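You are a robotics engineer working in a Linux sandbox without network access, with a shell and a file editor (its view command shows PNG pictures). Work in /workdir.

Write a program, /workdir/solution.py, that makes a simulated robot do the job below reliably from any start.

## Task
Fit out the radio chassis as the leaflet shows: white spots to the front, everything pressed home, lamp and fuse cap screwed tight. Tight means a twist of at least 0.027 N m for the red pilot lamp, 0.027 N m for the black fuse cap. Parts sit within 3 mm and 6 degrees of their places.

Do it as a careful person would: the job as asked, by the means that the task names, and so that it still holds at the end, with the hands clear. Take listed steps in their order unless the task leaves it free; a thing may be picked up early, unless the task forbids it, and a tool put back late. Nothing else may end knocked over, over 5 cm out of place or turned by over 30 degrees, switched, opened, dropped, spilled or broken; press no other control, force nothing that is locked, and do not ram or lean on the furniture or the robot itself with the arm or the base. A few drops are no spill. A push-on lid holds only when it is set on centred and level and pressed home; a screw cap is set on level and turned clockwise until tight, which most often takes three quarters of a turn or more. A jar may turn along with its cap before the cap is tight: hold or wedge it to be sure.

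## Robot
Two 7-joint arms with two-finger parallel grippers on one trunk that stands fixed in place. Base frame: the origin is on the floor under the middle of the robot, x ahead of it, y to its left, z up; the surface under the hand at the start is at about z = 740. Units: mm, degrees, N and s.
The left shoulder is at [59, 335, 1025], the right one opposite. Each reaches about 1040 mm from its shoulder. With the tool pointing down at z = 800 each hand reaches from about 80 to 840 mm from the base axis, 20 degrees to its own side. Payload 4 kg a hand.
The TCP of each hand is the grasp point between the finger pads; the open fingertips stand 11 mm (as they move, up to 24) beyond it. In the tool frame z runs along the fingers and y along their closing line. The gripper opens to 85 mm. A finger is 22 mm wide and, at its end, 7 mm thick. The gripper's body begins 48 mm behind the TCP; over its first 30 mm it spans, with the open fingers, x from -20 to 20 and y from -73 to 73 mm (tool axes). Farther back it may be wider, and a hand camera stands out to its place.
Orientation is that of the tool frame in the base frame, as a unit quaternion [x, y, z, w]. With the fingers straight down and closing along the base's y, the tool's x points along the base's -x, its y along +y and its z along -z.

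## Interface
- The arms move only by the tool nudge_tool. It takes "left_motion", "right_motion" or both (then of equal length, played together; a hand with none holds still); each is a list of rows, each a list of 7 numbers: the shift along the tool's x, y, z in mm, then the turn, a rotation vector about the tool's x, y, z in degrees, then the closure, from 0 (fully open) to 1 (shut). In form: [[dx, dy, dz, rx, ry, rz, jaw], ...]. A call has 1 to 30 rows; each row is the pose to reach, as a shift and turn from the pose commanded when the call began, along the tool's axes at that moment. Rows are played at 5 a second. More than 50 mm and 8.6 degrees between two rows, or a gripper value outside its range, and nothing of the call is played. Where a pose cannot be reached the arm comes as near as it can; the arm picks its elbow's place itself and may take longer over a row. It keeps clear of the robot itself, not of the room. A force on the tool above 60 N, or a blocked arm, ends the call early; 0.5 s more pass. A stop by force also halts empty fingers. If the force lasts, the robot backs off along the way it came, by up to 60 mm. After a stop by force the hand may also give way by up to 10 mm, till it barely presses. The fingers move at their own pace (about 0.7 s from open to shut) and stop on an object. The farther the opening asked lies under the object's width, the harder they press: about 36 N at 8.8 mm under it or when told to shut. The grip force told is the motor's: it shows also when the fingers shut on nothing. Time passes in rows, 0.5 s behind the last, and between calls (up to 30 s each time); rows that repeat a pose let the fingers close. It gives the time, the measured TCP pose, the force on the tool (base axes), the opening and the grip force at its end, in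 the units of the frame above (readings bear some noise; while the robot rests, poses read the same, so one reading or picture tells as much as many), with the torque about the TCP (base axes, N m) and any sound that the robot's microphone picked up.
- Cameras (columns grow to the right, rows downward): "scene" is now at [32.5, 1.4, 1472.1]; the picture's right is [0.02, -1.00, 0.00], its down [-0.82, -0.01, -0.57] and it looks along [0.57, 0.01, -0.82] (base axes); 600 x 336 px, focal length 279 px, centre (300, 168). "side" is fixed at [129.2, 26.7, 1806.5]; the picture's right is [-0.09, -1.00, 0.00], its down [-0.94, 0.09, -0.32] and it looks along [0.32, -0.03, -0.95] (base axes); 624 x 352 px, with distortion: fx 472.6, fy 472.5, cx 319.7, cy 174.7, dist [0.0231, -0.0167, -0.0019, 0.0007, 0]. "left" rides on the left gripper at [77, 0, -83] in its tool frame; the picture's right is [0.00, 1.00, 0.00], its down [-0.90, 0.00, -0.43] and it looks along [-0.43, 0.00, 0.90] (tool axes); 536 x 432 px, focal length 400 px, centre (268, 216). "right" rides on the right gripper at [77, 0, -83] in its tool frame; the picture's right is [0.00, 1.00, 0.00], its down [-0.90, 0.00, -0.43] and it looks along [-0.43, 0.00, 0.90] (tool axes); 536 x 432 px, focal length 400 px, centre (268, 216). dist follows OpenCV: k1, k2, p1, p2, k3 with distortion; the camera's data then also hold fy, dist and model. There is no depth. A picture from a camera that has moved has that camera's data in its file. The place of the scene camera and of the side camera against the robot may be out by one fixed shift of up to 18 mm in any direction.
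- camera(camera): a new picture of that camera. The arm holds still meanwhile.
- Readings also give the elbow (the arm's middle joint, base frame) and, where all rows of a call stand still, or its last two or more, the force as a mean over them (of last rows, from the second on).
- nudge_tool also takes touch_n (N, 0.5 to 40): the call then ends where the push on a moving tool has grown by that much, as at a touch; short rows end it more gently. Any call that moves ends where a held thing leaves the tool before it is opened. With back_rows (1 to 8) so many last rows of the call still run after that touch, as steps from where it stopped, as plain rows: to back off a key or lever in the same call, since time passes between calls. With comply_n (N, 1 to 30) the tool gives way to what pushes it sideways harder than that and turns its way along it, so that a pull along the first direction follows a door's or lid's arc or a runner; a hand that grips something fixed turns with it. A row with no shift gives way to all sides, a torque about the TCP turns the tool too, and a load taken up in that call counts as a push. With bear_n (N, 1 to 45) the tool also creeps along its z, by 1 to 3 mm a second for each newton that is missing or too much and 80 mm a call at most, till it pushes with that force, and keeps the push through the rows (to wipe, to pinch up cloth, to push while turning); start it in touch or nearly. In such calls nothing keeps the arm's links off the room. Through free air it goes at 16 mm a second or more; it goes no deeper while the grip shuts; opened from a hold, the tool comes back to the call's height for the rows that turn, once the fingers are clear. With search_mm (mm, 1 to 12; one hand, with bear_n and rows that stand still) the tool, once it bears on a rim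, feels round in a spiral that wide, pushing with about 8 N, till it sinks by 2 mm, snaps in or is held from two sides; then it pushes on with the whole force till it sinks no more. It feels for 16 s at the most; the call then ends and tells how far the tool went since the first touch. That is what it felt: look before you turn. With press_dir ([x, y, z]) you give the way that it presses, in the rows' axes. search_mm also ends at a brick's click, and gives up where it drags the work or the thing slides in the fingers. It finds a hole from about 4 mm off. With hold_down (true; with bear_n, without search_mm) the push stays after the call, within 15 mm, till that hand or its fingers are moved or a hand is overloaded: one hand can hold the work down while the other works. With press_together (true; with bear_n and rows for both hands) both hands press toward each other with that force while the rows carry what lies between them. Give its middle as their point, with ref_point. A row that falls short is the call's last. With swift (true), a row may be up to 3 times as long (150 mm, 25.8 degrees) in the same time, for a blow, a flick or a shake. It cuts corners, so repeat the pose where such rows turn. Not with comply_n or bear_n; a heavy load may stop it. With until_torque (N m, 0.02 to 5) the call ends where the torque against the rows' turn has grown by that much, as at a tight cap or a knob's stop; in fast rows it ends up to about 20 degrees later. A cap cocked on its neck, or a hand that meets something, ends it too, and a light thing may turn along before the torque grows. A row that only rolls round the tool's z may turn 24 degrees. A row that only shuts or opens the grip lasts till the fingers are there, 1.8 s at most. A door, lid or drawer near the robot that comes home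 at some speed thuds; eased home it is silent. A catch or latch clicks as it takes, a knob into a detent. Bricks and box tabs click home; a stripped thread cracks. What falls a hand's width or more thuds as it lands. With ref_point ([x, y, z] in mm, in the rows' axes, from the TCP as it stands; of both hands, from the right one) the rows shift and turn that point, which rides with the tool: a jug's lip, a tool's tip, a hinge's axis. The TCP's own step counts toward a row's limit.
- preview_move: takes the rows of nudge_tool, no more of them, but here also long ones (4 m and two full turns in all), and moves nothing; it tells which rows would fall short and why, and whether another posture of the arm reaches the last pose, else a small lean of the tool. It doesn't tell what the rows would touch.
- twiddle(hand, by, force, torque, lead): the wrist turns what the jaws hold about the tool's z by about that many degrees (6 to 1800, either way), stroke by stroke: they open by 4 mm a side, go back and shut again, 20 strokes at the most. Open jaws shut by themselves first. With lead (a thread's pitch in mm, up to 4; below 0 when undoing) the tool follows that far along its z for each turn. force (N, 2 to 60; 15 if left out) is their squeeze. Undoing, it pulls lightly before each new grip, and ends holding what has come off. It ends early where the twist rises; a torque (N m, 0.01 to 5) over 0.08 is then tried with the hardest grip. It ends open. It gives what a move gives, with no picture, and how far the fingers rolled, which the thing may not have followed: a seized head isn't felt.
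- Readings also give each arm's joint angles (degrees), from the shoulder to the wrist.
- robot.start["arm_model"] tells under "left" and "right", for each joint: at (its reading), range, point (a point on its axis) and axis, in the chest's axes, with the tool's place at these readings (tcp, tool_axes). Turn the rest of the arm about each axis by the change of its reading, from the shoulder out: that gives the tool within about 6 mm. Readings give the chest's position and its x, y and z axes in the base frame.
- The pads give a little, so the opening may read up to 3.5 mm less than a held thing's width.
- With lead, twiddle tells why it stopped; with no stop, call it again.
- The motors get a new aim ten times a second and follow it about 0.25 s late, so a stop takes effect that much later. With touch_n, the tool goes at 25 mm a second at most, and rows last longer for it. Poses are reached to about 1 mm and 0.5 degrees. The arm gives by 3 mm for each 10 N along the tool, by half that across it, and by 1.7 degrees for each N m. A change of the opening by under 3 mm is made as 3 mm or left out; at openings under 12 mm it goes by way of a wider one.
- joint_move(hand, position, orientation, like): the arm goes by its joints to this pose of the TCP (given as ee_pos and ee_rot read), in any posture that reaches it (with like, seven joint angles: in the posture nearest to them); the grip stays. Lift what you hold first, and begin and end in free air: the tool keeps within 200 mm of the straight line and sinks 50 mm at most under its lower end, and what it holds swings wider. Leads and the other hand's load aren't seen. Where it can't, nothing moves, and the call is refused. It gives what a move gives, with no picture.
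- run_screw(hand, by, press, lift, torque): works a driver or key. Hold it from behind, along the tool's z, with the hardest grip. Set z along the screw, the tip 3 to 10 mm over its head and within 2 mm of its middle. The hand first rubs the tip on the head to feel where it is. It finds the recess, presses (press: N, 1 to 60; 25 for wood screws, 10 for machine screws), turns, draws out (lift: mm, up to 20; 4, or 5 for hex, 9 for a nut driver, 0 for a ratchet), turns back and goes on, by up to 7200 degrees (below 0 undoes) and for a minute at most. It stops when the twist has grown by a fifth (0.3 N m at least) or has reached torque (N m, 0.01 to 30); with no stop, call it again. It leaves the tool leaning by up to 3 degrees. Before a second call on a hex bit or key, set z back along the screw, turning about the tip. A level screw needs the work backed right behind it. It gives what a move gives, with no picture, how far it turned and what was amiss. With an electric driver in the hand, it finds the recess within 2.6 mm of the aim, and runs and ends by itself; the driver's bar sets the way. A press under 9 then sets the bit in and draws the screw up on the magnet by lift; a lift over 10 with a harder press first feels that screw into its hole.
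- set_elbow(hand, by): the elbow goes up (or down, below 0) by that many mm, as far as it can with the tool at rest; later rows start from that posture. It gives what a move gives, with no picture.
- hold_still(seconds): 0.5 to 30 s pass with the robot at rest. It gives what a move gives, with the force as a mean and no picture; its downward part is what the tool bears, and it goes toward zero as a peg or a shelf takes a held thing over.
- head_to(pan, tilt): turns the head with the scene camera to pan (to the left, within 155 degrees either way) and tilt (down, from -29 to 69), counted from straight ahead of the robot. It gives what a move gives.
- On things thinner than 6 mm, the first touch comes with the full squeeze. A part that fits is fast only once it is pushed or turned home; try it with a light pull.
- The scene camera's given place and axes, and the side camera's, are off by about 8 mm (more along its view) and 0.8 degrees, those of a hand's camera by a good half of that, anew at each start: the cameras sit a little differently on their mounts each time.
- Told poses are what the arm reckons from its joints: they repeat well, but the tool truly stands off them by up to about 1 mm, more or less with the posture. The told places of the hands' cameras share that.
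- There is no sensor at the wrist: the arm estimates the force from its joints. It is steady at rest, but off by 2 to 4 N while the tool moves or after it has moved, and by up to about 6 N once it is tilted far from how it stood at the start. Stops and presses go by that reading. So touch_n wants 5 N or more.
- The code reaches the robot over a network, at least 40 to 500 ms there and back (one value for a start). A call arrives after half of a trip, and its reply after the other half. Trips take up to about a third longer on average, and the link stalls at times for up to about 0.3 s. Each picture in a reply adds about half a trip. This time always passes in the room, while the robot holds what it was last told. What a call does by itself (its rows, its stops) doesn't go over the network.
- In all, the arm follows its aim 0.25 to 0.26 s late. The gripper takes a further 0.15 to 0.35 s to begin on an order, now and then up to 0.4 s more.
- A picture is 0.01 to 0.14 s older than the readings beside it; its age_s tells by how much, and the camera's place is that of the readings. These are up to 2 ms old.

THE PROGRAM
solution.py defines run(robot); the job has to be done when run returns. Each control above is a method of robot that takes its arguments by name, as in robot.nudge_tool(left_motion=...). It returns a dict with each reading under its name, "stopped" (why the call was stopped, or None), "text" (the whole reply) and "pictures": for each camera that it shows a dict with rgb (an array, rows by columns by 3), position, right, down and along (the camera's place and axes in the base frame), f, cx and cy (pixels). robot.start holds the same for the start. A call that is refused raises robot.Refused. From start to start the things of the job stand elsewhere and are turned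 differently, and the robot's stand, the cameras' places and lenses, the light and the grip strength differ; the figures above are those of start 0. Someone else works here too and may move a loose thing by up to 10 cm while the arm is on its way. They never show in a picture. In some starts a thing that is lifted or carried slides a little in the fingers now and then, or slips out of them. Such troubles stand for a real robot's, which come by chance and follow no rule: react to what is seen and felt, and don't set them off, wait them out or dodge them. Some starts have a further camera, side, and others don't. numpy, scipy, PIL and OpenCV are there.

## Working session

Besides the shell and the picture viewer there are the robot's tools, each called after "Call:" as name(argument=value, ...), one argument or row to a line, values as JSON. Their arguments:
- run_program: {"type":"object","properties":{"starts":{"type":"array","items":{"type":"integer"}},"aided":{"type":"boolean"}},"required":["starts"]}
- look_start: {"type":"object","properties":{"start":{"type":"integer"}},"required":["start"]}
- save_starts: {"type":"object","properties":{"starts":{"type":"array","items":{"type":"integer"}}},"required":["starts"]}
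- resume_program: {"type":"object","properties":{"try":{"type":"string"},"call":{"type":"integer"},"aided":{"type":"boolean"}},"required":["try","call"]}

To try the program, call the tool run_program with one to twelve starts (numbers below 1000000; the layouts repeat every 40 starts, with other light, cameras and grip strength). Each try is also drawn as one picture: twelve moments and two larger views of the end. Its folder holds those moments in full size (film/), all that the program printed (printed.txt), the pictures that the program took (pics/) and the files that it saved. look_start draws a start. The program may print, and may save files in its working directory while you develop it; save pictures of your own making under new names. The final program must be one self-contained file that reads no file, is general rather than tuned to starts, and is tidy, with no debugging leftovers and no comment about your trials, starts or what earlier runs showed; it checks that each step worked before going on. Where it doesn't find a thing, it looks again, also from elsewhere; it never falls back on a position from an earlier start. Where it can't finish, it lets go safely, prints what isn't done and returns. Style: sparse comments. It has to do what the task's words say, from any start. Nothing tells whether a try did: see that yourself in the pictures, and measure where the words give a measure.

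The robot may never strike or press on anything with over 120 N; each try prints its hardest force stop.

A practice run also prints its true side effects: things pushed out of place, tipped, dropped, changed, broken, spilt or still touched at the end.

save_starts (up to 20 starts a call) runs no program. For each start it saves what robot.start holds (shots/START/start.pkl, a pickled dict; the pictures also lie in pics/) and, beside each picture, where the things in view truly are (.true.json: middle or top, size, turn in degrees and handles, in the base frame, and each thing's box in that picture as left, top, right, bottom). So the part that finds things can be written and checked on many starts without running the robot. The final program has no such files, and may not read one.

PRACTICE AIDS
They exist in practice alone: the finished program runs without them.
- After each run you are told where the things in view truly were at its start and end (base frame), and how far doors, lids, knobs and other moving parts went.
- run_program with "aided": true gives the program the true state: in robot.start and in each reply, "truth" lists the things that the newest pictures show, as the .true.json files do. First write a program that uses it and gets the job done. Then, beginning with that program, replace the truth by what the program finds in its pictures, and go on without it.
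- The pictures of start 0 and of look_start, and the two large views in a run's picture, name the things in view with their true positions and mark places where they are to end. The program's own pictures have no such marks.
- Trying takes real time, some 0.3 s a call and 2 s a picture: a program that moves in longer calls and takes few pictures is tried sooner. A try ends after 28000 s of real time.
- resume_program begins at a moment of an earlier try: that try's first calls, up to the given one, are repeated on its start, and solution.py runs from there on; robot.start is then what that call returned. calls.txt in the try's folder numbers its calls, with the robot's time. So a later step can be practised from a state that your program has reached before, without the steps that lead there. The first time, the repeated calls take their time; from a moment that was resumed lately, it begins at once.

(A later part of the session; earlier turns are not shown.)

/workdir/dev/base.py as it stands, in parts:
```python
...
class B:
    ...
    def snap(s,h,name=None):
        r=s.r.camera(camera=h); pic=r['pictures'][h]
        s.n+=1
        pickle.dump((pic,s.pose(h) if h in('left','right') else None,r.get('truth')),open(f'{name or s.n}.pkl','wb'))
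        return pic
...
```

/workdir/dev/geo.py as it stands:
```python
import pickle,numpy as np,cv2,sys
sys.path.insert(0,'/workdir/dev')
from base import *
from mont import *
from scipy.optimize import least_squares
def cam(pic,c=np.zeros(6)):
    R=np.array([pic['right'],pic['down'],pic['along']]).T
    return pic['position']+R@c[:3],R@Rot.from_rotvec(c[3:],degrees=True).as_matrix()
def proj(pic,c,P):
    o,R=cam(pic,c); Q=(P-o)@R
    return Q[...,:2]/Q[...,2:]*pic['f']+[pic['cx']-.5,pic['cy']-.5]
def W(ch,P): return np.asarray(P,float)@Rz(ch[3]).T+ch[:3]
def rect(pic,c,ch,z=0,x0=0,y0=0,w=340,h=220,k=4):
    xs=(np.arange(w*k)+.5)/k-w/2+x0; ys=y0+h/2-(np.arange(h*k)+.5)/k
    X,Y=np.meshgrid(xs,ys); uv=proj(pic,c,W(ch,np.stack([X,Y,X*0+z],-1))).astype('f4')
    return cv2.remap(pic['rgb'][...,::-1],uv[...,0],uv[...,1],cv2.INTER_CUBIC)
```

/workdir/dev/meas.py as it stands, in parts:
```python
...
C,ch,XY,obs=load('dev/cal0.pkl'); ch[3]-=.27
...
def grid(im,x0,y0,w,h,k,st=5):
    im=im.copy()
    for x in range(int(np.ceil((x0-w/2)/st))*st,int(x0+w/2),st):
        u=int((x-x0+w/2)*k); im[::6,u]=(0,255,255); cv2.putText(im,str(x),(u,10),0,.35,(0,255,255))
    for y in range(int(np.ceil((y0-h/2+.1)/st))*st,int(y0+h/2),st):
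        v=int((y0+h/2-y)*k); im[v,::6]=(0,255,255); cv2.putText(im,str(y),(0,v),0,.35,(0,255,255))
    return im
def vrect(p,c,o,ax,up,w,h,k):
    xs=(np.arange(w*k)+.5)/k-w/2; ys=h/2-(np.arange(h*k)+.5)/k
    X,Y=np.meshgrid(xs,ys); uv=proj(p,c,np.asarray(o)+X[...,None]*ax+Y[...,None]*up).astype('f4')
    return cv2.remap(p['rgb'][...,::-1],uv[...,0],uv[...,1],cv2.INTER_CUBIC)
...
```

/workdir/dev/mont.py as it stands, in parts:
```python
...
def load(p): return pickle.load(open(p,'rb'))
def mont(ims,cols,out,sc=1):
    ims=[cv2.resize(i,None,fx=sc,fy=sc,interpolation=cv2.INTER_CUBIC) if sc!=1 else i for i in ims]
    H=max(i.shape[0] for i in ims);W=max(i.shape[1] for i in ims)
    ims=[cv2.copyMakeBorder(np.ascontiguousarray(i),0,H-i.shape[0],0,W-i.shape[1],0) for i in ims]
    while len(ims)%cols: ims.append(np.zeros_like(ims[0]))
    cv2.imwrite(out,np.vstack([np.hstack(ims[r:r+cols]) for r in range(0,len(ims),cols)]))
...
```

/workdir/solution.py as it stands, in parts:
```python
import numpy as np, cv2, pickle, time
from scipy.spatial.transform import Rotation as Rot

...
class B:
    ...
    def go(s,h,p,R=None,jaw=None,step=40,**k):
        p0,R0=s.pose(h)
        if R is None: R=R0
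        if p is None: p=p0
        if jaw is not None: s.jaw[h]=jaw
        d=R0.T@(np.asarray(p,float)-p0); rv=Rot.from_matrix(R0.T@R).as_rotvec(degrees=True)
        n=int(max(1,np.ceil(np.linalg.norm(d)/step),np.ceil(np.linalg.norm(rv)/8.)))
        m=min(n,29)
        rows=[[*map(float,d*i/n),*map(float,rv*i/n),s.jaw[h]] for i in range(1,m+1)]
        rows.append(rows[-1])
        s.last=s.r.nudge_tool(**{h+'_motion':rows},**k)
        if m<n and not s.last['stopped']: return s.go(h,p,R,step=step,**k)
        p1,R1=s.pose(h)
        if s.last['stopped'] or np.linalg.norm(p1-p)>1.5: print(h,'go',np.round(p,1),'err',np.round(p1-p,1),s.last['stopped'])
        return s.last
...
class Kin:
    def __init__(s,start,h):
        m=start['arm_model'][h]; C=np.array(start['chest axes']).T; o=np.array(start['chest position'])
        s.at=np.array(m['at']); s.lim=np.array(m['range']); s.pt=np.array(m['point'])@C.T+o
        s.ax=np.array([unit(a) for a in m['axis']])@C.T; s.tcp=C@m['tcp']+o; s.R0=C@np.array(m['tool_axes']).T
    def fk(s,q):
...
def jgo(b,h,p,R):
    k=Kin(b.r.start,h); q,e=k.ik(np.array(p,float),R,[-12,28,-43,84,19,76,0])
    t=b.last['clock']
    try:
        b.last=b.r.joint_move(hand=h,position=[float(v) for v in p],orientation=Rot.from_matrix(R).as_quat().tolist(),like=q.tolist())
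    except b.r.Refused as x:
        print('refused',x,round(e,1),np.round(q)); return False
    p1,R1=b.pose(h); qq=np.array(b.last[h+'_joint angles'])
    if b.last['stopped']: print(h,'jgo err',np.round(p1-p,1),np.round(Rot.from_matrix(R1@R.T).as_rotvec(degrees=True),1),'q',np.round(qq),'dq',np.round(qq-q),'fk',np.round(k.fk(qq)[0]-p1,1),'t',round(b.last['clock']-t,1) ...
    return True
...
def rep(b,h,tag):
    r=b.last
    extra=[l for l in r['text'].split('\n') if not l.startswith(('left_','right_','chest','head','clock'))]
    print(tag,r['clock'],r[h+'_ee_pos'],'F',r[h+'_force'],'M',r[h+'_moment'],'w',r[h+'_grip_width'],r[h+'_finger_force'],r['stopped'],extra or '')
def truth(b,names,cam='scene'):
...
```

```bash
cd /workdir
python3 - <<'E'
import sys;sys.path.insert(0,'dev')
from meas import *
ims=[]
for n,h,top in[('clear','R',-7),('cap','R',-5),('green','R',-5),('red','R',-7),('xtal','R',-5)]:
    p=load(f'runs/009_start0/{n}.pkl')[0]
    H={'clear':105,'cap':73,'green':64,'red':95,'xtal':41}[n]
    im=vrect(p,C[h],np.array([420,0,1000+top-H+52.]),np.array([1.,0,0]),np.array([0,0,1.]),50,114,6)
    ims.append(grid((255*(im/255.)**.7).astype('u1'),0,52,50,114,6,5))
top=np.hstack(ims);ims=[]
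for n,H in[('lamp',31),('fuse',26),('tuning',18),('small',18),('can',64)]:
    p=load(f'runs/009_start0/{n}.pkl')[0]
    t=-16.9+(6 if n!='can' else 14)
    im=vrect(p,C['L'],np.array([426.2,0,1000+t-H+15.]),np.array([1.,0,0]),np.array([0,0,1.]),50,44,6)
    ims.append(grid((255*(im/255.)**.7).astype('u1'),0,15,50,44,6,5))
cv2.imwrite('pics/m.png',np.vstack([top,np.hstack(ims)]))
E
```

```text
(no output)
```

View /workdir/pics/m.png

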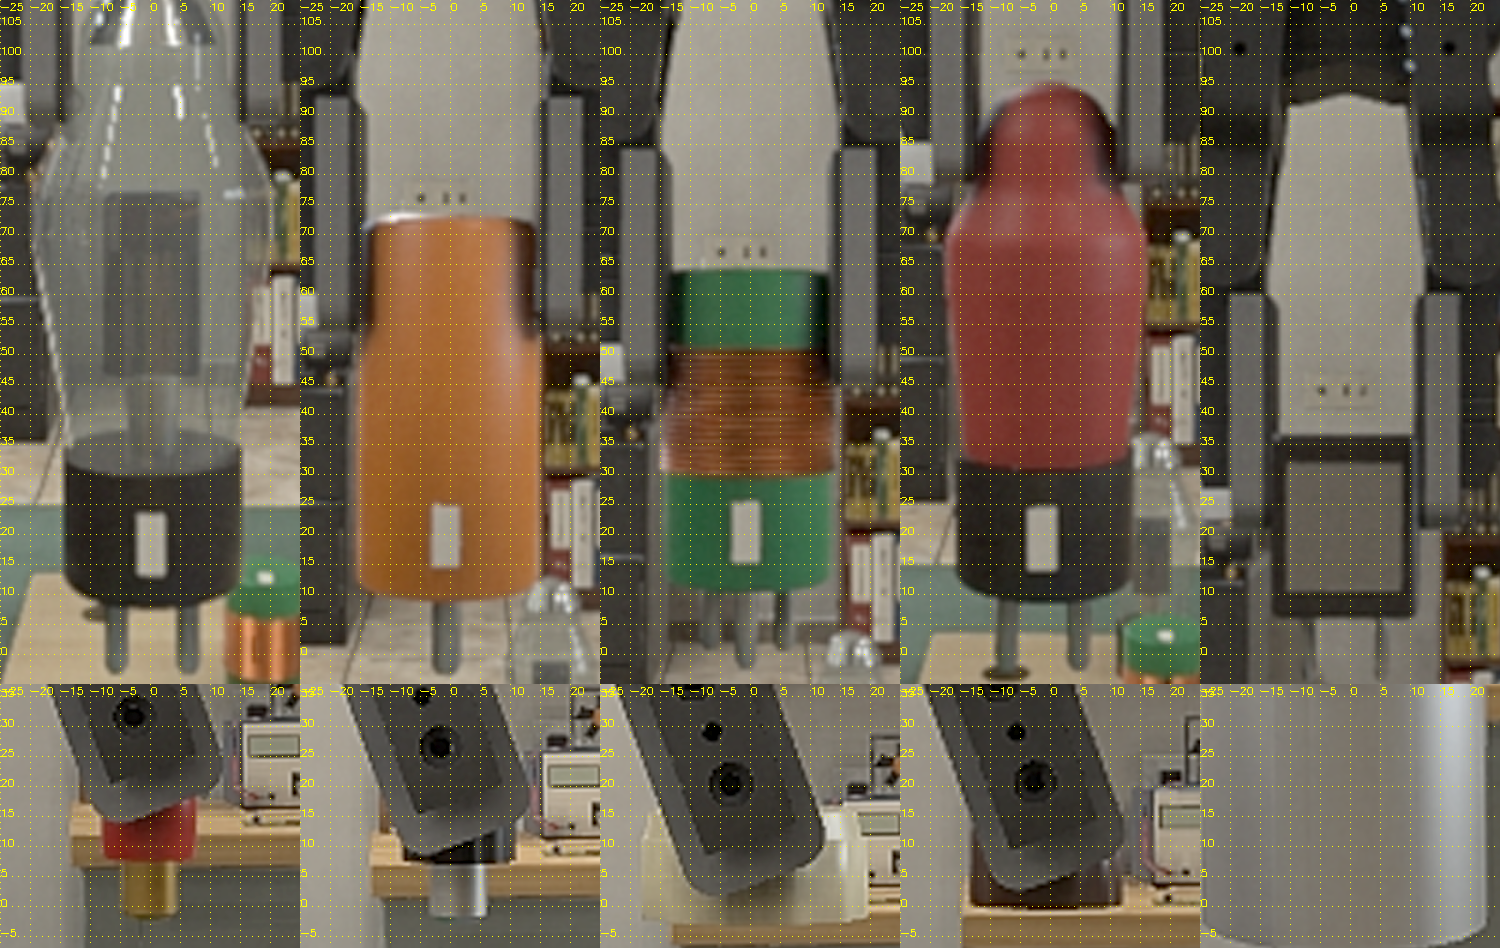

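```bash
cd /workdir; python3 - <<'E'
import sys;sys.path.insert(0,'dev')
from meas import *
g=lambda im:(255*(im/255.)**.8).astype('u1')
p=load('runs/004_start0/ltray.pkl')[0]
a=grid(g(rect(p,C['L'],np.array([521,256,759,-1.5]),0,0,0,280,280,2)),0,0,280,280,2,20)
p=load('runs/004_start0/tray.pkl')[0]
b=grid(g(rect(p,C['R'],np.array([481,-356,759,-92.2]),0,0,0,280,280,2)),0,0,280,280,2,20)
p=load('runs/009_start0/clear.pkl')[0]
c=grid(g(vrect(p,C['R'],np.array([420,0,1000-7-105+90.]),np.array([1.,0,0]),np.array([0,0,1.]),56,70,8)),0,90,56,70,8,5)
p=load('runs/004_start0/ltray2.pkl')[0]
d=grid(g(rect(p,C['L'],np.array([690,305,758,-91]),0,0,0,130,60,5)),0,0,130,60,5,10)
p=load('runs/004_start0/ltray3.pkl')[0]
e=grid(g(rect(p,C['L'],np.array([635,237,754,100]),0,0,0,90,60,5)),32,0,90,60,5,10)
p=load('runs/004_start0/ltray4.pkl')[0]
f=grid(g(rect(p,C['L'],np.array([349,273,754,93]),0,0,0,90,60,5)),32,0,90,60,5,10)
mont([np.hstack([a,b,c]),np.hstack([d,e,f])],1,'pics/m.png')
im=cv2.imread('pics/m.png');cv2.imwrite('pics/m.png',im[:860])
E
```

```text
(no output)
```

View /workdir/pics/m.png

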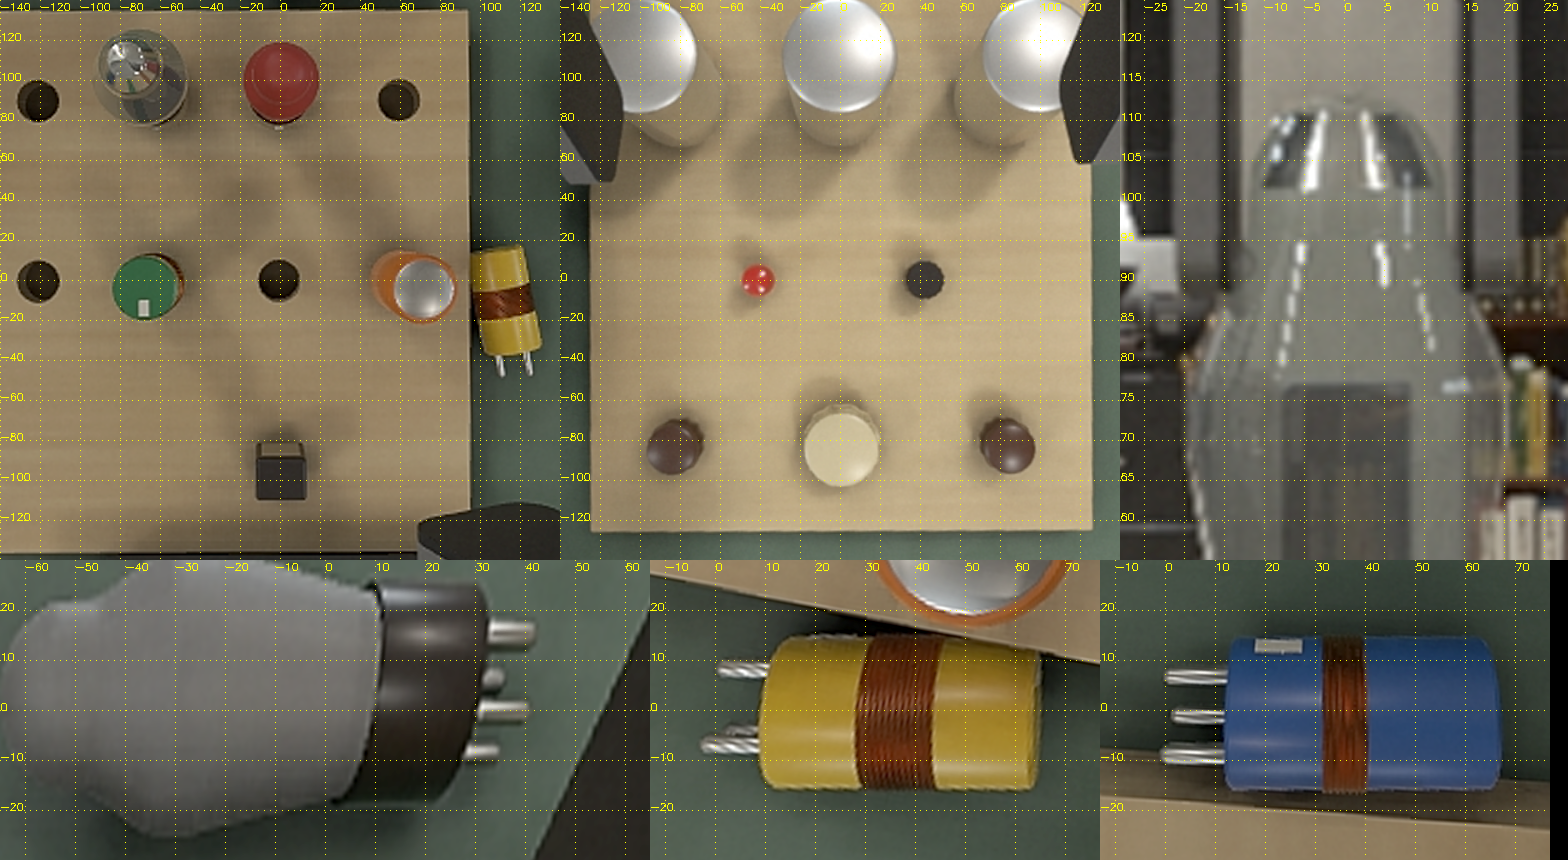

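```bash
cd /workdir
mkdir -p src; cat > src/a_model.py <<'E'
"""Fits out the valve radio chassis in the order of its leaflet.

Lengths are in mm and angles in degrees; poses are 4 x 4 matrices in the base frame.
"""
import itertools
from functools import lru_cache

import cv2
import numpy as np
from scipy.spatial.transform import Rotation

TABLE = 740.0
UP = np.array([0.0, 0.0, 1.0])
DOWNWARD = np.diag([-1.0, 1.0, -1.0, 1.0])


class Trouble(Exception):
    """A step did not work out."""


# ---------------------------------------------------------------- geometry

def unit(v):
    v = np.asarray(v, float)
    return v / (np.linalg.norm(v, axis=-1, keepdims=True) + 1e-12)


def wrap(angle, period=360):
    return (angle + period / 2) % period - period / 2


def bearing(v):
    return np.degrees(np.arctan2(v[1], v[0]))


def shift(x=0.0, y=0.0, z=0.0):
    pose = np.eye(4)
    pose[:3, 3] = x, y, z
    return pose


def about(i, j, angle):
    pose = np.eye(4)
    pose[i, i] = pose[j, j] = np.cos(np.radians(angle))
    pose[j, i] = np.sin(np.radians(angle))
    pose[i, j] = -pose[j, i]
    return pose


def rx(angle):
    return about(1, 2, angle)


def ry(angle):
    return about(2, 0, angle)


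def rz(angle):
    return about(0, 1, angle)


def nudged(x):
    return shift(*x[:3]) @ rx(x[3]) @ ry(x[4]) @ rz(x[5])


def inverse(pose):
    out = np.eye(4)
    out[:3, :3] = pose[:3, :3].T
    out[:3, 3] = -pose[:3, 3] @ pose[:3, :3]
    return out


def to_world(pose, points):
    return np.asarray(points) @ pose[:3, :3].T + pose[:3, 3]


def to_local(pose, points):
    return (np.asarray(points) - pose[:3, 3]) @ pose[:3, :3]


def lean(pose):
    """Angle between a pose's z axis and straight up."""
    return np.degrees(np.arccos(np.clip(pose[2, 2], -1, 1)))


def box_distance(points, low, high):
    d = np.maximum(np.asarray(low) - points, points - np.asarray(high))
    return np.linalg.norm(np.maximum(d, 0), axis=-1) + np.minimum(d.max(-1), 0)


def circle(x, y, z, radius, count=24):
    """Points and tangents of a level circle."""
    a = np.arange(count) * 2 * np.pi / count
    return (np.c_[x + radius * np.cos(a), y + radius * np.sin(a), z + 0 * a],
            np.c_[-np.sin(a), np.cos(a), 0 * a])


# ---------------------------------------------------------------- the things of the job

class Shape:
    """A part's body, from a profile of (height, radius, material of the band above).

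    z runs from the foot (the pin ends) to the top, and the white spot faces -y.
    With a depth, the cross-section is a rectangle whose half width is the radius.
    """
    SIDES = 32

    def __init__(self, profile, stem=0.0, depth=None):
        self.stem, self.depth = stem, depth
        self.z = np.array([p[0] for p in profile], float)
        self.r = np.array([p[1] for p in profile], float)
        self.base, self.height, self.radius = self.z[0], self.z[-1], self.r.max()
        self.middle = (self.base + self.height) / 2
        levels, materials = [profile[0][:2]], []
        for (z0, r0, material), (z1, r1, _) in zip(profile, profile[1:]):
            steps = int(np.ceil(np.hypot(z1 - z0, r1 - r0) / 4.5))
            levels += list(np.linspace((z0, r0), (z1, r1), steps + 1)[1:])
            materials += [material] * steps
        section = circle(0, 0, 0, 1, self.SIDES)[0]
        if depth:
            section *= [1, depth / self.radius, 0] / np.abs(section).max(1, keepdims=True)
        mesh = np.array([section * max(r, 0.01) + UP * z for z, r in levels])
        beside = np.roll(mesh, -1, 1)
        cross = np.cross(beside[1:] - mesh[:-1], mesh[1:] - beside[:-1]) / 2
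        self.mesh, self.materials = mesh, np.array(materials)
        self.centres = (mesh[:-1] + mesh[1:] + beside[:-1] + beside[1:]) / 4
        self.normals, self.areas = unit(cross), np.linalg.norm(cross, axis=-1)

    def radius_at(self, z):
        return np.where(z < self.base, self.stem, np.interp(z, self.z[1:-1], self.r[1:-1]))

    def distance(self, points):
        z = points[..., 2]
        if self.depth:
            side = np.maximum(abs(points[..., 0]) - self.radius, abs(points[..., 1]) - self.depth)
            stem = np.maximum(abs(points[..., 0]) - self.stem, abs(points[..., 1]) - 2)
        else:
            rho = np.hypot(points[..., 0], points[..., 1])
            side, stem = rho - np.interp(z, self.z[1:-1], self.r[1:-1]), rho - self.stem
        body = np.maximum(side, np.maximum(self.base - z, z - self.height))
        return np.minimum(body, np.maximum(stem, np.maximum(-z, z - self.base))) if self.stem else body

    def edges(self, eye):
        """Points and tangents of the outline, creases and colour borders that face the eye."""
        front = ((eye - self.centres) * self.normals).sum(-1) > 0
        marked = (self.normals[1:] * self.normals[:-1]).sum(-1) < 0.6
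        marked |= (self.materials[1:] != self.materials[:-1])[:, None]
        around = (front[1:] != front[:-1]) | (marked & front[1:])
        crease = (self.normals * np.roll(self.normals, 1, 1)).sum(-1) < 0.6
        along = (front != np.roll(front, 1, 1)) | (crease & front)
        a = np.r_[self.mesh[1:-1][around], self.mesh[:-1][along]]
        b = np.r_[np.roll(self.mesh, -1, 1)[1:-1][around], self.mesh[1:][along]]
        return (a + b) / 2, unit(b - a)


def valve_shape(material, bulb):
    base = [(13, 0, "black"), (13, 14.5, "black"), (33, 14.5, "black"), (33, 13.8, material)]
    return Shape(base + [(z, r, material) for z, r in bulb], stem=10)


def coil_shape(material, winding):
    return Shape([(13, 0, material), (13, 14, material), (31, 14, "copper"), (31 + winding, 14, material),
                  (64, 14, material), (64, 0, None)], stem=9.5)


def knob_shape(material, radius):
    return Shape([(0, 0, material), (0, radius, material), (13, radius - 0.8, material),
                  (17, radius - 1.8, material), (18, radius / 2, material), (18, 0, None)])


SLIM_BULB = [(42, 14.5), (64, 16.5), (70, 16.2), (78, 12.2), (86, 11.3), (91, 8.8), (94, 4.8), (95, 0)]
GREY_BULB = [(42, 15), (68, 19), (76, 18.6), (86, 14), (94, 13.2), (100, 10.2), (104, 5), (105, 0)]
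CLEAR_BULB = [(42, 15), (71, 20), (79, 19.6), (90, 14.8), (100, 13.8), (107, 10.6), (111, 5.4), (112, 0)]
LAMP = Shape([(10, 0, "red"), (10, 8, "red"), (23, 8, "red"), (28, 6), (30.5, 2.8), (31, 0)][:3]
             + [(28, 6, "red"), (30.5, 2.8, "red"), (31, 0, None)], stem=4.8)
FUSE_CAP = Shape([(10, 0, "black"), (10, 9.4, "black"), (26, 9.2, "black"), (26, 0, None)], stem=4.8)
CAPACITOR = Shape([(13, 0, "orange"), (13, 15, "orange"), (72.5, 15, "orange"), (73, 12.7, "metal"),
                   (73, 0, None)], stem=9.5)
CRYSTAL = Shape([(11, 0, "black"), (11, 12, "black"), (41, 12, "black"), (41, 0, None)], stem=7.5, depth=10)
CAN = Shape([(0, 0, "mirror"), (0, 23.5, "mirror"), (61, 23.5, "metal"), (64, 20.5, "metal"), (64, 0, None)])


class Part:
    """kind: screw, push (no pins) or plug. sockets: where it may go on the chassis.

    entry and home are the heights of its foot over the chassis top when it rests on the
    mouth of its socket and when it is home. period: the turn after which it looks the same.
    """

    def __init__(self, name, shape, colour, kind, sockets, entry=0.0, home=None, period=0):
        self.name, self.shape, self.colour, self.kind = name, shape, colour, kind
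        self.socket, self.entry, self.period = sockets, entry, period
        self.home = -shape.base if home is None else home
        self.pose = None
        self.spot_known = period != 360
        self.fitted = False

    @property
    def centre(self):
        return to_world(self.pose, UP * self.shape.middle)

    def distance(self, points):
        return self.shape.distance(to_local(self.pose, points))


def leaflet_steps():
    def plug(name, shape, colour, socket):
        return Part(name, shape, colour, "plug", socket, period=360)

    small_knob = knob_shape("brown", 13)
    return [
        [Part("pilot lamp", LAMP, "red", "screw", (56, -68), 11, 2),
         Part("fuse cap", FUSE_CAP, "black", "screw", (138, -12), 11, 2)],
        [Part("tuning knob", knob_shape("cream", 19), "cream", "push", (-122, -68), 16, 4),
         Part("volume knob", small_knob, "brown", "push", (-60, -68), 16, 4),
         Part("tone knob", small_knob, "brown", "push", (-4, -68), 16, 4)],
        [plug("capacitor", CAPACITOR, "orange", (88, -6)),
         Part("crystal", CRYSTAL, "black", "plug", (118, -66), period=180)],
        [plug("blue coil", coil_shape("blue", 8), "blue", (22, 0)),
         plug("yellow coil", coil_shape("yellow", 14), "yellow", (-50, 0)),
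         plug("green coil", coil_shape("green", 20), "green", (-122, 0))],
        [Part(f"can over the {colour} coil", CAN, "metal", "push", (x, 0), 8, 0)
         for colour, x in (("green", -122), ("yellow", -50), ("blue", 22))],
        [plug("clear valve", valve_shape("glass", CLEAR_BULB), "black", (55, 66)),
         plug("grey valve", valve_shape("grey", GREY_BULB), "grey", (-6, 66)),
         plug("gold valve", valve_shape("gold", SLIM_BULB), "gold", (-67, 66)),
         plug("red valve", valve_shape("red", SLIM_BULB), "red", (-128, 66))],
    ]


class Board:
    """A box on the table, posed by the middle of its top. discs: (x, y, radius, colour) on it."""

    def __init__(self, name, half, height, colour, discs=(), blocks=()):
        self.name, self.half, self.top = name, np.array(half, float), TABLE + height
        self.colour, self.discs = colour, discs
        self.boxes = [((-half[0], -half[1], -height), (half[0], half[1], 0)), *blocks]
        self.pose = None

    def distance(self, points):
        local = to_local(self.pose, points)
        return np.min([box_distance(local, *box) for box in self.boxes], 0)

    def covers(self, points, margin=0.0):
        return (abs(to_local(self.pose, points)[..., :2]) < self.half + margin).all(-1)

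    def edges(self):
        curves = [circle(x, y, 0, r) for x, y, r, _ in self.discs]
        corners = np.array([(1, 1, 0), (-1, 1, 0), (-1, -1, 0), (1, -1, 0)]) * [*self.half, 0]
        for a, b in zip(corners, np.roll(corners, 1, 0)):
            curves.append((np.linspace(a, b, 22)[1:-1], np.tile(unit(b - a), (20, 1))))
        return tuple(np.concatenate(c) for c in zip(*curves))


RINGS = [(-128, 66, (135, 42, 38)), (-67, 66, (150, 115, 56)), (-6, 66, (112, 110, 108)),
         (55, 66, (170, 168, 158)), (88, -6, (170, 88, 40))]
RACK_HOLES = [(x, y, 10.3) for y in (0, 90) for x in (-90, -30, 30, 90)] + [(30, -90, 8.2)]
WOOD, BAKELITE, BAIZE = (160, 130, 90), (80, 56, 46), (62, 82, 64)


def make_boards():
    discs = [(x, y, 21.9, colour) for x, y, colour in RINGS] + [(118, -66, 15, (62, 50, 46))]
    discs += [(x, y, 12.7, BAKELITE) for x, y, _ in RINGS] + [(x, 0, 12.7, BAKELITE) for x in (-122, -50, 22)]
    transformer = ((95, 36, 0), (155, 96, 52))
    return (Board("chassis", (159.5, 99.5), 54, (90, 100, 108), discs, [transformer]),
            Board("rack", (125, 135), 19, WOOD, [(*hole, (50, 40, 26)) for hole in RACK_HOLES]),
            Board("tray", (125, 125), 19, WOOD))


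# ---------------------------------------------------------------- the hand

def tip_length(opening):
    """How far the fingertips stand beyond the TCP."""
    return 24.3 - 57 * (1 - np.sqrt(1 - (opening / 114 - 0.1045) ** 2))


def finger_boxes(opening):
    h, e, wide = opening / 2, tip_length(opening), 61 + 0.15 * opening
    one = [(11, h, h + 7, e - 38, e), (8, h + 7, h + 13.5, e - 40, e - 6), (14, h - 1, h + 16, e - 58, e - 38),
           (14, h + 16, h + 32, e - 60, e - 43), (19, 0.6 * h, (h + 38 + wide) / 2, e - 76, e - 58),
           (20, 20, wide, -95, e - 76)]
    return [box for x, y0, y1, z0, z1 in one
            for box in (((-x, y0, z0), (x, y1, z1)), ((-x, -y1, z0), (x, -y0, z1)))]


HAND_BOXES = [((-20, -30, -100), (20, 30, -48)), ((-57, -17, -119), (-30, 17, -81)),
              ((62, -22, -116), (100, 22, -80)), ((35, -46, -173), (81, 46, -139))]


def box_points(low, high, spacing):
    axes = [np.linspace(a, b, int(np.ceil((b - a) / spacing)) + 1) for a, b in zip(low, high)]
    points = np.stack(np.meshgrid(*axes), -1).reshape(-1, 3)
    return points[box_distance(points, low, high) > -1e-6]


@lru_cache(maxsize=None)
def hand_points(opening):
    """Points on the hand and wrist in the tool frame, and the room that each should have."""
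    fingers = finger_boxes(opening)
    tips = np.concatenate([box_points(*box, 7.5) for box in fingers[:4]])
    links = np.concatenate([box_points(*box, 14) for box in fingers[4:] + HAND_BOXES])
    wrist = np.concatenate([circle(0, 0, z, 39 if z > -200 else 48, 14)[0] for z in range(-100, -370, -24)])
    return np.r_[tips, links, wrist], np.repeat([0.0, 2.0, 5.0], [len(tips), len(links), len(wrist)])


class Fingers:
    """The fingers as a solid that hides things from the hand's own camera."""

    def __init__(self, pose, opening):
        self.pose, self.boxes = pose, finger_boxes(opening)

    def hide(self, points, eye):
        start = to_local(self.pose, eye)
        ray = to_local(self.pose, points) - start + 1e-9
        hidden = np.zeros(ray.shape[:-1], bool)
        for low, high in self.boxes:
            a, b = (np.array(low) - 0.8 - start) / ray, (np.array(high) + 0.8 - start) / ray
            enter, leave = np.minimum(a, b).max(-1), np.maximum(a, b).min(-1)
            hidden |= (enter < leave) & (enter < 1)
        return hidden
E
python3 - <<'E'
s=open('/workdir/src/a_model.py').read()
s=s.replace('''LAMP = Shape([(10, 0, "red"), (10, 8, "red"), (23, 8, "red"), (28, 6), (30.5, 2.8), (31, 0)][:3]
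             + [(28, 6, "red"), (30.5, 2.8, "red"), (31, 0, None)], stem=4.8)''','''LAMP = Shape([(10, 0, "red"), (10, 8, "red"), (23, 8, "red"), (28, 6, "red"), (30.5, 2.8, "red"),
              (31, 0, None)], stem=4.8)''').replace("sockets: where it may go on the chassis","socket: its place on the chassis").replace("kind, sockets, entry","kind, socket, entry").replace("= sockets, entry","= socket, entry")
open('/workdir/src/a_model.py','w').write(s)
E
cat > src/b_arm.py <<'E'


# ---------------------------------------------------------------- the arms

class Arm:
    def __init__(self, robot, side):
        self.robot, self.side, self.sign = robot, side, 1 if side == "left" else -1
        self.reply = robot.start
        model = robot.start["arm_model"][side]
        joints = np.array(model["point"]) + robot.start["chest position"]
        self.shoulder = joints[1]
        self.upper, self.fore = np.linalg.norm(joints[3] - joints[1]), np.linalg.norm(joints[5] - joints[3])
        self.hand = np.linalg.norm(np.subtract(model["tcp"], model["point"][5]))
        self.flange = np.eye(4)
        self.flange[:3, :3] = self.forward(model["at"])[:3, :3].T @ np.transpose(model["tool_axes"])
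        self.aim = self.pose
        self.jaw = 0.0
        self.sounds = ""
        self.mount_error = np.zeros(6)
        self.gain = np.ones(3)

    @property
    def pose(self):
        pose = shift(*self.reply[self.side + "_ee_pos"])
        pose[:3, :3] = Rotation.from_quat(self.reply[self.side + "_ee_rot"]).as_matrix()
        return pose

    @property
    def joints(self):
        return np.array(self.reply[self.side + "_joint angles"])

    @property
    def opening(self):
        return self.reply[self.side + "_grip_width"]

    @property
    def force(self):
        return np.array(self.reply[self.side + "_force"])

    def forward(self, q):
        s = self.sign
        elbow = shift(*self.shoulder) @ rz(-s * q[0]) @ ry(q[1]) @ rz(s * q[2]) @ shift(z=self.upper)
        wrist = elbow @ ry(q[3]) @ shift(z=self.fore)
        return wrist @ rz(s * q[4]) @ ry(q[5]) @ rz(s * q[6]) @ shift(z=self.hand) @ self.flange

    def slack(self, pose):
        """How much farther the wrist could be from the shoulder."""
        return self.upper + self.fore - 10 - np.linalg.norm(to_world(pose, -self.hand * UP) - self.shoulder)

    def posture(self, pose):
        """Joint angles for a pose, with the elbow up and room left in every joint, or None."""
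        span = to_world(pose, -self.hand * UP) - self.shoulder
        d, a, b, s = np.linalg.norm(span), self.upper, self.fore, self.sign
        if self.slack(pose) < 0 or d < 275 or span[0] < 60:
            return None
        bend = np.degrees(np.arccos((d * d - a * a - b * b) / (2 * a * b)))
        pitch = np.degrees(np.arccos(span[2] / d) - np.arccos((d * d + a * a - b * b) / (2 * a * d)))
        for swivel in (0, -12, 12, -25, 25) if pitch > 12 else (0,):
            q = [-s * bearing(span), pitch, 0.0]
            upper = (rz(bearing(span)) @ ry(pitch))[:3, :3]
            if swivel:
                upper = Rotation.from_rotvec(unit(span) * s * swivel, degrees=True).as_matrix() @ upper
                q = Rotation.from_matrix(upper).as_euler("ZYZ", degrees=True) * [-s, 1, s]
            wrist = (upper @ ry(bend)[:3, :3]).T @ pose[:3, :3] @ self.flange[:3, :3].T
            if wrist[2, 2] < 0.97:
                w = Rotation.from_matrix(wrist).as_euler("ZYZ", degrees=True) * [s, 1, s]
                if abs(w[0]) < 150 and w[1] < 111 and abs(w[2]) < 164:
                    return np.r_[q, bend, w]
        return None

    def call(self, tool, **arguments):
        try:
            self.reply = getattr(self.robot, tool)(**arguments)
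        except self.robot.Refused as refusal:
            raise Trouble(f"{tool} was refused: {refusal}") from None
        self.sounds += " " + str(self.reply.get("heard", ""))
        return self.reply["stopped"]

    def play(self, poses, **options):
        """Runs through poses as the rows of one call; returns why it stopped early, or None."""
        rows = []
        for pose in poses:
            step = inverse(self.aim) @ pose
            turn = Rotation.from_matrix(step[:3, :3]).as_rotvec(degrees=True)
            rows.append(np.r_[step[:3, 3], turn, self.jaw].round(4).tolist())
        stopped = self.call("nudge_tool", **{self.side + "_motion": rows}, **options)
        self.aim = self.pose if stopped or "bear_n" in options else poses[-1]
        return stopped

    def line(self, goal, step=35.0, turn_step=8.0, settle=0, **options):
        start = self.aim
        move = goal[:3, 3] - start[:3, 3]
        turn = Rotation.from_matrix(start[:3, :3].T @ goal[:3, :3]).as_rotvec(degrees=True)
        count = int(np.ceil(max(np.linalg.norm(move) / step, np.linalg.norm(turn) / turn_step, 1)))
        poses = []
        for share in np.arange(1, count + 1) / count:
            pose = shift(*move * share) @ start
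            pose[:3, :3] = start[:3, :3] @ Rotation.from_rotvec(turn * share, degrees=True).as_matrix()
            poses.append(pose)
        poses += poses[-1:] * settle
        for first in range(0, len(poses), 30):
            stopped = self.play(poses[first:first + 30], **options)
            if stopped:
                return stopped
        return None

    def set_opening(self, opening):
        jaw = float(np.clip(1 - opening / 85, 0, 1))
        if jaw != self.jaw or abs(self.opening - opening) > 3:
            self.jaw = jaw
            self.play([self.aim])

    def roll(self, angle):
        count = int(np.ceil(abs(angle) / 20))
        if count and self.play([self.aim @ rz(angle * i / count) for i in [*range(1, count + 1), count]]):
            raise Trouble("the wrist was stopped")

    def swing(self, pose):
        q = self.posture(pose)
        if q is None:
            raise Trouble("a pose is out of reach")
        stopped = self.call("joint_move", hand=self.side, position=pose[:3, 3].tolist(), like=q.tolist(),
                            orientation=Rotation.from_matrix(pose[:3, :3]).as_quat().tolist())
        self.aim = self.pose if stopped else pose
        if stopped:
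            raise Trouble(f"the arm was stopped: {stopped}")
E
cat > src/c_view.py <<'E'


# ---------------------------------------------------------------- pictures

class View:
    """A picture with the place of its camera."""

    def __init__(self, picture, mount_error=np.zeros(6), gain=np.ones(3), fingers=None):
        self.f, self.c = picture["f"], np.array([picture["cx"], picture["cy"]]) - 0.5
        self.raw = np.asarray(picture["rgb"], np.float32)
        if picture.get("dist") is not None:
            lens, ideal = (np.array([[self.f, 0, self.c[0]], [0, fy, self.c[1]], [0, 0, 1]])
                           for fy in (picture["fy"], self.f))
            self.raw = cv2.undistort(self.raw, lens, np.asarray(picture["dist"], float), None, ideal)
        self.size = np.array(self.raw.shape[1::-1])
        self.told = shift(*picture["position"])
        self.told[:3, :3] = np.transpose([picture["right"], picture["down"], picture["along"]])
        self.fingers = fingers
        self.correct(mount_error, gain)

    def correct(self, mount_error, gain):
        self.pose = self.told @ nudged(mount_error)
        self.eye = self.pose[:3, 3]
        self.rgb = self.raw * np.float32(gain)
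        self.smooth = cv2.GaussianBlur(self.rgb, (0, 0), 0.7)
        self.maps = {}

    def project(self, points, pose=None):
        local = to_local(self.pose if pose is None else pose, points)
        return local[..., :2] / np.maximum(local[..., 2:], 1) * self.f + self.c

    def on_level(self, pixels, z):
        flat = (np.asarray(pixels, float) - self.c) / self.f
        ray = flat @ self.pose[:3, :2].T + self.pose[:3, 2]
        return self.eye + ray * (z - self.eye[2]) / np.minimum(ray[..., 2:], -1e-3)

    def sample(self, image, pixels):
        """image at an array of pixels with two leading dimensions."""
        return cv2.remap(image, pixels.astype(np.float32), None, cv2.INTER_LINEAR, borderMode=cv2.BORDER_REPLICATE)

    def sees(self, points, solids=()):
        pixels = self.project(points)
        seen = ((pixels > 2) & (pixels < self.size - 3)).all(-1)
        if self.fingers:
            seen &= ~self.fingers.hide(points, self.eye)
        if solids:
            steps = np.r_[1.5, 3:130:5.0]
            ray = points[..., None, :] + unit(self.eye - points)[..., None, :] * steps[:, None]
            for solid in solids:
                seen &= solid.distance(ray).min(-1) > -0.5
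        return seen


def level_grid(pose, half, cell):
    """Points of a level grid round a pose; rows run along its y, columns along its x."""
    x, y = np.meshgrid(*(np.arange(-int(h / cell), int(h / cell) + 1) * cell for h in half))
    return to_world(pose, np.stack([x, y, 0 * x], -1))


def chroma(rgb):
    """Red and blue against green, and brightness, all as logarithms."""
    log = np.log(np.maximum(rgb, 0) + 6)
    return np.stack([log[..., 0] - log[..., 1], log[..., 2] - log[..., 1], log.mean(-1)], -1).astype(np.float32)


def match_board(board, view, centre, reach, yaws, cell):
    """The pose within reach of centre at which a drawing of the board fits best, and the fit."""
    plan = level_grid(np.eye(4), board.half + 14, cell)[..., :2]
    drawing = np.where((abs(plan) < board.half).all(-1)[..., None], board.colour, BAIZE).astype(np.float32)
    for x, y, radius, colour in board.discs:
        drawing[np.linalg.norm(plan - [x, y], axis=-1) < radius] = colour
    weights = np.float32([1, 1, 0.4])
    drawing = chroma(cv2.GaussianBlur(drawing, (0, 0), 0.8)) * weights
    features = chroma(view.smooth) * weights
    best = (None, -1.0)
    for yaw in yaws:
        frame = shift(centre[0], centre[1], board.top) @ rz(yaw)
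        seen = view.sample(features, view.project(level_grid(frame, board.half + 14 + reach, cell)))
        scores = cv2.matchTemplate(seen, drawing, cv2.TM_CCOEFF_NORMED)
        x, y = np.meshgrid(*((np.arange(n) - (n - 1) / 2) * cell for n in scores.shape[::-1]))
        i = np.where(np.hypot(x, y) <= reach, scores, -1).argmax()
        if scores.flat[i] > best[1]:
            best = frame @ shift(x.flat[i], y.flat[i]), float(scores.flat[i])
    return best


def find_edges(view, pixels, normals, reach):
    """Offsets along the normals to the likeliest edges, and how distinct these are."""
    steps = np.arange(-reach - 1.5, reach + 1.6, 0.5)
    lines = pixels[:, None] + normals[:, None] * steps[:, None]
    sideways = normals[:, None, ::-1] * [1, -1]
    colours = sum(view.sample(view.smooth, lines + k * sideways) for k in (-1.2, 0, 1.2)) / 3
    change = np.linalg.norm(colours[:, 2:] - colours[:, :-2], axis=-1)
    inner = change[:, 1:-1]
    contrast = inner / np.sqrt(colours[:, 2:-2].mean(-1) + 20)
    peak = (inner >= change[:, :-2]) & (inner > change[:, 2:])
    merit = peak * np.sqrt(contrast) * np.exp(-0.5 * (steps[2:-2] / reach) ** 2)
    row, i = np.arange(len(pixels)), merit.argmax(1)
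    before, at, after = change[row, i], change[row, i + 1], change[row, i + 2]
    offset = steps[2:-2][i] + 0.25 * np.clip((after - before) / (2 * at - before - after + 1e-6), -1, 1)
    return offset, np.clip(contrast[row, i] * peak[row, i] / 0.6 - 0.35, 0, 1)


def fit_edges(views, outline, draw, spread, reaches=(5, 4, 3, 2, 1.5)):
    """Moves a model till its edges lie on those of the pictures.

    outline(view, x) gives the model's visible edge points and tangents, and
    draw(view, x, points) their pixels, for the unknowns x, which are near 0 within spread.
    Returns x, the share of edge points that found an edge, and how many there were.
    """
    spread = np.asarray(spread, float)
    x, support, count = np.zeros(len(spread)), 0.0, 0
    for reach in reaches:
        slopes, offsets, weights = [], [], []
        for view in views:
            points, tangents = outline(view, x)
            if len(points) == 0:
                continue
            pixels = draw(view, x, points)
            normals = unit(draw(view, x, points + 0.3 * tangents) - pixels)[:, ::-1] * [1, -1]
            offset, weight = find_edges(view, pixels, normals, reach)
            slopes.append(np.transpose([((draw(view, x + 0.01 * d, points) - pixels) * normals).sum(1) / 0.01
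                                        for d in np.eye(len(x))]))
            offsets.append(offset)
            weights.append(weight)
        if not slopes:
            return x, 0.0, 0
        slope, offset, weight = map(np.concatenate, (slopes, offsets, weights))
        step = np.zeros(len(x))
        for scale in (0.7 * reach, 0.45 * reach, 0.3 * reach, 0.3 * reach):
            w = weight / (1 + ((offset - slope @ step) / max(scale, 0.6)) ** 2) ** 2 / 2
            step = np.linalg.solve(slope.T * w @ slope + np.diag(spread ** -2), slope.T * w @ offset - x / spread ** 2)
        x = x + step
        support, count = float(np.mean(weight * (abs(offset - slope @ step) < 0.9))), len(offset)
    return x, support, count


def board_outline(board, view, pose, solids):
    points, tangents = board.edges()
    seen = view.sees(to_world(pose, points), solids)
    return points[seen], tangents[seen]


def refine_board(board, pose, views, solids=()):
    def moved(x):
        return pose @ shift(x[0], x[1]) @ rz(x[2])

    outlines = {view: board_outline(board, view, pose, solids) for view in views}
    x, support, count = fit_edges(views, lambda view, x: outlines[view],
                                  lambda view, x, points: view.project(to_world(moved(x), points)), (5, 5, 2))
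    return moved(x), support, count


def calibrate_camera(chassis, views):
    """From views at several wrist turns: the error of the camera's mount and the chassis pose."""
    rough = {}
    for view in views:
        yaw = bearing(chassis.pose[:3, 0])
        pose, _ = match_board(chassis, view, chassis.pose[:3, 3], 24, yaw + np.arange(-2, 2.1), 1.5)
        points = board_outline(chassis, view, pose, [chassis])[0]
        x, support, _ = fit_edges([view], lambda v, x: board_outline(chassis, v, pose, [chassis]),
                                  lambda v, x, p: v.project(to_world(pose @ nudged(x), p)),
                                  (6, 6, 6, 1, 1, 2), (8, 6, 4, 3, 2, 1.5))
        if support > 0.45:
            rough[view] = points, view.project(to_world(pose @ nudged(x), points))
    if len(rough) < 3:
        raise Trouble("the chassis is not clear in the hand camera")

    def chassis_pose(x):
        return chassis.pose @ shift(x[6], x[7]) @ rz(x[8])

    def misses(x):
        return np.concatenate([(view.project(to_world(chassis_pose(x), points), view.told @ nudged(x)) - pixels).ravel()
                               for view, (points, pixels) in rough.items()])

    solution = least_squares(misses, np.zeros(9), loss="soft_l1")
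    return solution.x[:6], chassis_pose(solution.x), float(np.sqrt(np.mean(solution.fun ** 2)))
E
sed -i 's/^from scipy.spatial.transform import Rotation$/from scipy.optimize import least_squares\nfrom scipy.spatial.transform import Rotation/' src/a_model.py
cat > dev/build.sh <<'E'
#!/bin/bash
cd /workdir; cat src/*.py > dev/sol.py; cp dev/sol.py solution.py
for h in "$@"; do cat dev/$h.py >> solution.py; done
python3 -m py_compile solution.py
E
chmod +x dev/build.sh; dev/build.sh; cat > dev/t_boards.py <<'E'
import sys,pickle,json,time;sys.path.insert(0,'/workdir/dev')
from sol import *
for s in range(40):
    d=pickle.load(open(f'shots/{s}/start.pkl','rb'))
    T={t['name']:t for t in json.load(open(f'shots/{s}/pics/000_scene.true.json'))['things']}
    v=View(d['pictures']['scene']); ch,rack,tray=make_boards(); t=time.time()
    p,sc=match_board(ch,v,(560,0),350,range(0,360,5),6)
    c=p[:3,3]
    r,sr=match_board(tray,v,c+[0,330,0],230,range(0,90,5),6)
    q,sq=match_board(tray,v,c-[0,330,0],230,range(0,90,5),6)
    tc=T['radio chassis']; k=T['tuning knob']; tt=to_world(shift(*k['centre'])@rz(k['yaw']),[0,80,0])
    print(s,'ch',(c-tc['centre'])[:2].round(),round(wrap(bearing(p[:3,0])-tc['yaw'])),round(sc,2),'tray',(q[:3,3]-tt)[:2].round(),round(wrap(bearing(q[:3,0])-k['yaw'],90)),round(sq,2),'rack',r[:2,3].round(),round(sr,2),round(time.time()-t,1))
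class R: start=d
for h in('left','right'):
    a=Arm(R,h); print(a.forward(a.joints)[:3,3]-a.pose[:3,3],a.flange.round(2)[:3,:3].tolist(),a.upper,a.fore,a.hand); q=a.posture(a.pose@rz(40*-a.sign)); print(q,(a.forward(q)-a.pose@rz(-40*a.sign)).round(2).max())
E
python3 dev/t_boards.py
```

```text
0 ch [-13. -10.] -4 0.62 tray [-32.  -7.] -3 0.6 rack [504. 284.] 0.38 0.4
1 ch [-11.   8.] 0 0.7 tray [-29.   8.] -2 0.64 rack [448. 373.] 0.44 0.4
2 ch [ 1. -2.] -2 0.65 tray [-9.  2.] -1 0.61 rack [430. 307.] 0.48 0.4
3 ch [-1. 14.] 1 0.69 tray [-10.  10.] -2 0.6 rack [482. 322.] 0.47 0.4
4 ch [12.  8.] -2 0.62 tray [3. 2.] -2 0.57 rack [455. 232.] 0.54 0.4
5 ch [ -9. -23.] 0 0.67 tray [-21. -27.] 0 0.59 rack [464. 288.] 0.48 0.4
6 ch [ 7. -6.] 1 0.68 tray [-3. -5.] -2 0.64 rack [646. 302.] 0.42 0.4
7 ch [-2. -6.] 1 0.63 tray [-16.  -3.] 1 0.62 rack [477. 315.] 0.49 0.3
8 ch [-1. 29.] 0 0.69 tray [-16.  30.] 0 0.6 rack [517. 272.] 0.5 0.3
9 ch [3. 4.] 2 0.67 tray [-13.  -4.] -3 0.58 rack [522. 324.] 0.45 0.3
10 ch [-4.  1.] 0 0.65 tray [-23.  -2.] 0 0.57 rack [507. 247.] 0.48 0.4
11 ch [10. 10.] 2 0.71 tray [ 5. 14.] -1 0.62 rack [396. 314.] 0.46 0.4
12 ch [ 8. -7.] -2 0.66 tray [-17.  -3.] -3 0.64 rack [642. 289.] 0.48 0.4
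13 ch [ 6. 15.] -1 0.67 tray [ 2. 19.] 0 0.65 rack [604. 190.] 0.6 0.4
14 ch [  4. -12.] -2 0.65 tray [-9. -5.] -2 0.67 rack [664. 277.] 0.52 0.4
15 ch [-1.  5.] 1 0.66 tray [-9.  8.] -1 0.64 rack [574. 315.] 0.34 0.4
16 ch [-4. -0.] 0 0.64 tray [-15.   3.] 3 0.49 rack [495. 304.] 0.53 0.4
17 ch [13. -8.] 0 0.68 tray [  2. -10.] 1 0.62 rack [434. 318.] 0.47 0.4
18 ch [-17.  11.] -3 0.61 tray [-29.  25.] -4 0.52 rack [452. 166.] 0.5 0.4
19 ch [ 1. -8.] -2 0.68 tray [-7. -0.] 0 0.65 rack [397. 297.] 0.61 0.4
20 ch [7. 2.] -2 0.62 tray [-14. -18.] -1 0.56 rack [350. 282.] 0.42 0.4
21 ch [12.  3.] -2 0.6 tray [ -0. -11.] -2 0.56 rack [522. 306.] 0.55 0.4
22 ch [-20.  -4.] 1 0.64 tray [-33.  -3.] 0 0.61 rack [508. 324.] 0.45 0.4
23 ch [-10. -13.] -3 0.61 tray [-16.   4.] -2 0.66 rack [588. 310.] 0.5 0.4
24 ch [-16.  15.] 0 0.64 tray [-18.  27.] -1 0.63 rack [589. 257.] 0.52 0.4
25 ch [-5.  3.] 1 0.61 tray [-18.   2.] 2 0.6 rack [460. 265.] 0.47 0.4
26 ch [10.  5.] -2 0.6 tray [-4.  0.] 0 0.59 rack [445. 275.] 0.52 0.4
27 ch [11.  7.] -1 0.67 tray [3. 8.] -2 0.61 rack [416. 318.] 0.57 0.4
28 ch [-14.  -8.] -3 0.63 tray [-29. -14.] -5 0.58 rack [417. 248.] 0.47 0.4
29 ch [-13.  -1.] 0 0.64 tray [-30.  -4.] 1 0.55 rack [455. 283.] 0.55 0.4
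30 ch [-33.   6.] 0 0.62 tray [-46.  18.] 3 0.46 rack [557. 294.] 0.62 0.4
31 ch [ 5. 14.] -2 0.67 tray [-12.  10.] -2 0.62 rack [508. 383.] 0.47 0.4
32 ch [6. 2.] -2 0.59 tray [-6.  7.] -1 0.65 rack [614. 174.] 0.43 0.4
33 ch [-34.   3.] -1 0.6 tray [-35.  12.] -2 0.6 rack [446. 228.] 0.52 0.4
34 ch [ 1. -3.] 2 0.66 tray [-14.  -9.] -5 0.55 rack [459. 286.] 0.42 0.4
35 ch [-12.   1.] -3 0.66 tray [-29.   5.] -3 0.62 rack [613. 297.] 0.45 0.4
36 ch [14.  7.] -1 0.68 tray [ 1. 10.] -3 0.62 rack [643. 315.] 0.44 0.4
37 ch [-24. -26.] 2 0.59 tray [-35. -24.] 2 0.59 rack [455. 202.] 0.46 0.4
38 ch [-10.  24.] -2 0.65 tray [-22.  31.] -2 0.59 rack [526. 296.] 0.35 0.4
39 ch [ 5. 11.] -1 0.72 tray [-2. 12.] -2 0.6 rack [374. 360.] 0.47 0.4
[11.60644696 -0.34810443 -8.91344571] [[-1.0, 0.0, -0.0], [-0.0, -1.0, -0.0], [-0.0, 0.0, 1.0]] 420.87778511106995 314.47926799711297 309.5004038769578
[8.82860869e+00 1.73976037e+01 0.00000000e+00 9.31784832e+01
 1.99466082e-02 6.93112693e+01 1.30930475e+02] 0.0
[ 7.20177622 -4.17116152 -3.79649217] [[-1.0, 0.0, -0.0], [-0.0, -1.0, 0.0], [-0.0, 0.0, 1.0]] 420.7424509126694 314.4954848642504 309.50008077543373
[2.20106029e+01 2.70097199e+01 0.00000000e+00 7.52258991e+01
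 6.43960318e-04 7.77629821e+01 1.18104310e+02] 0.01
```

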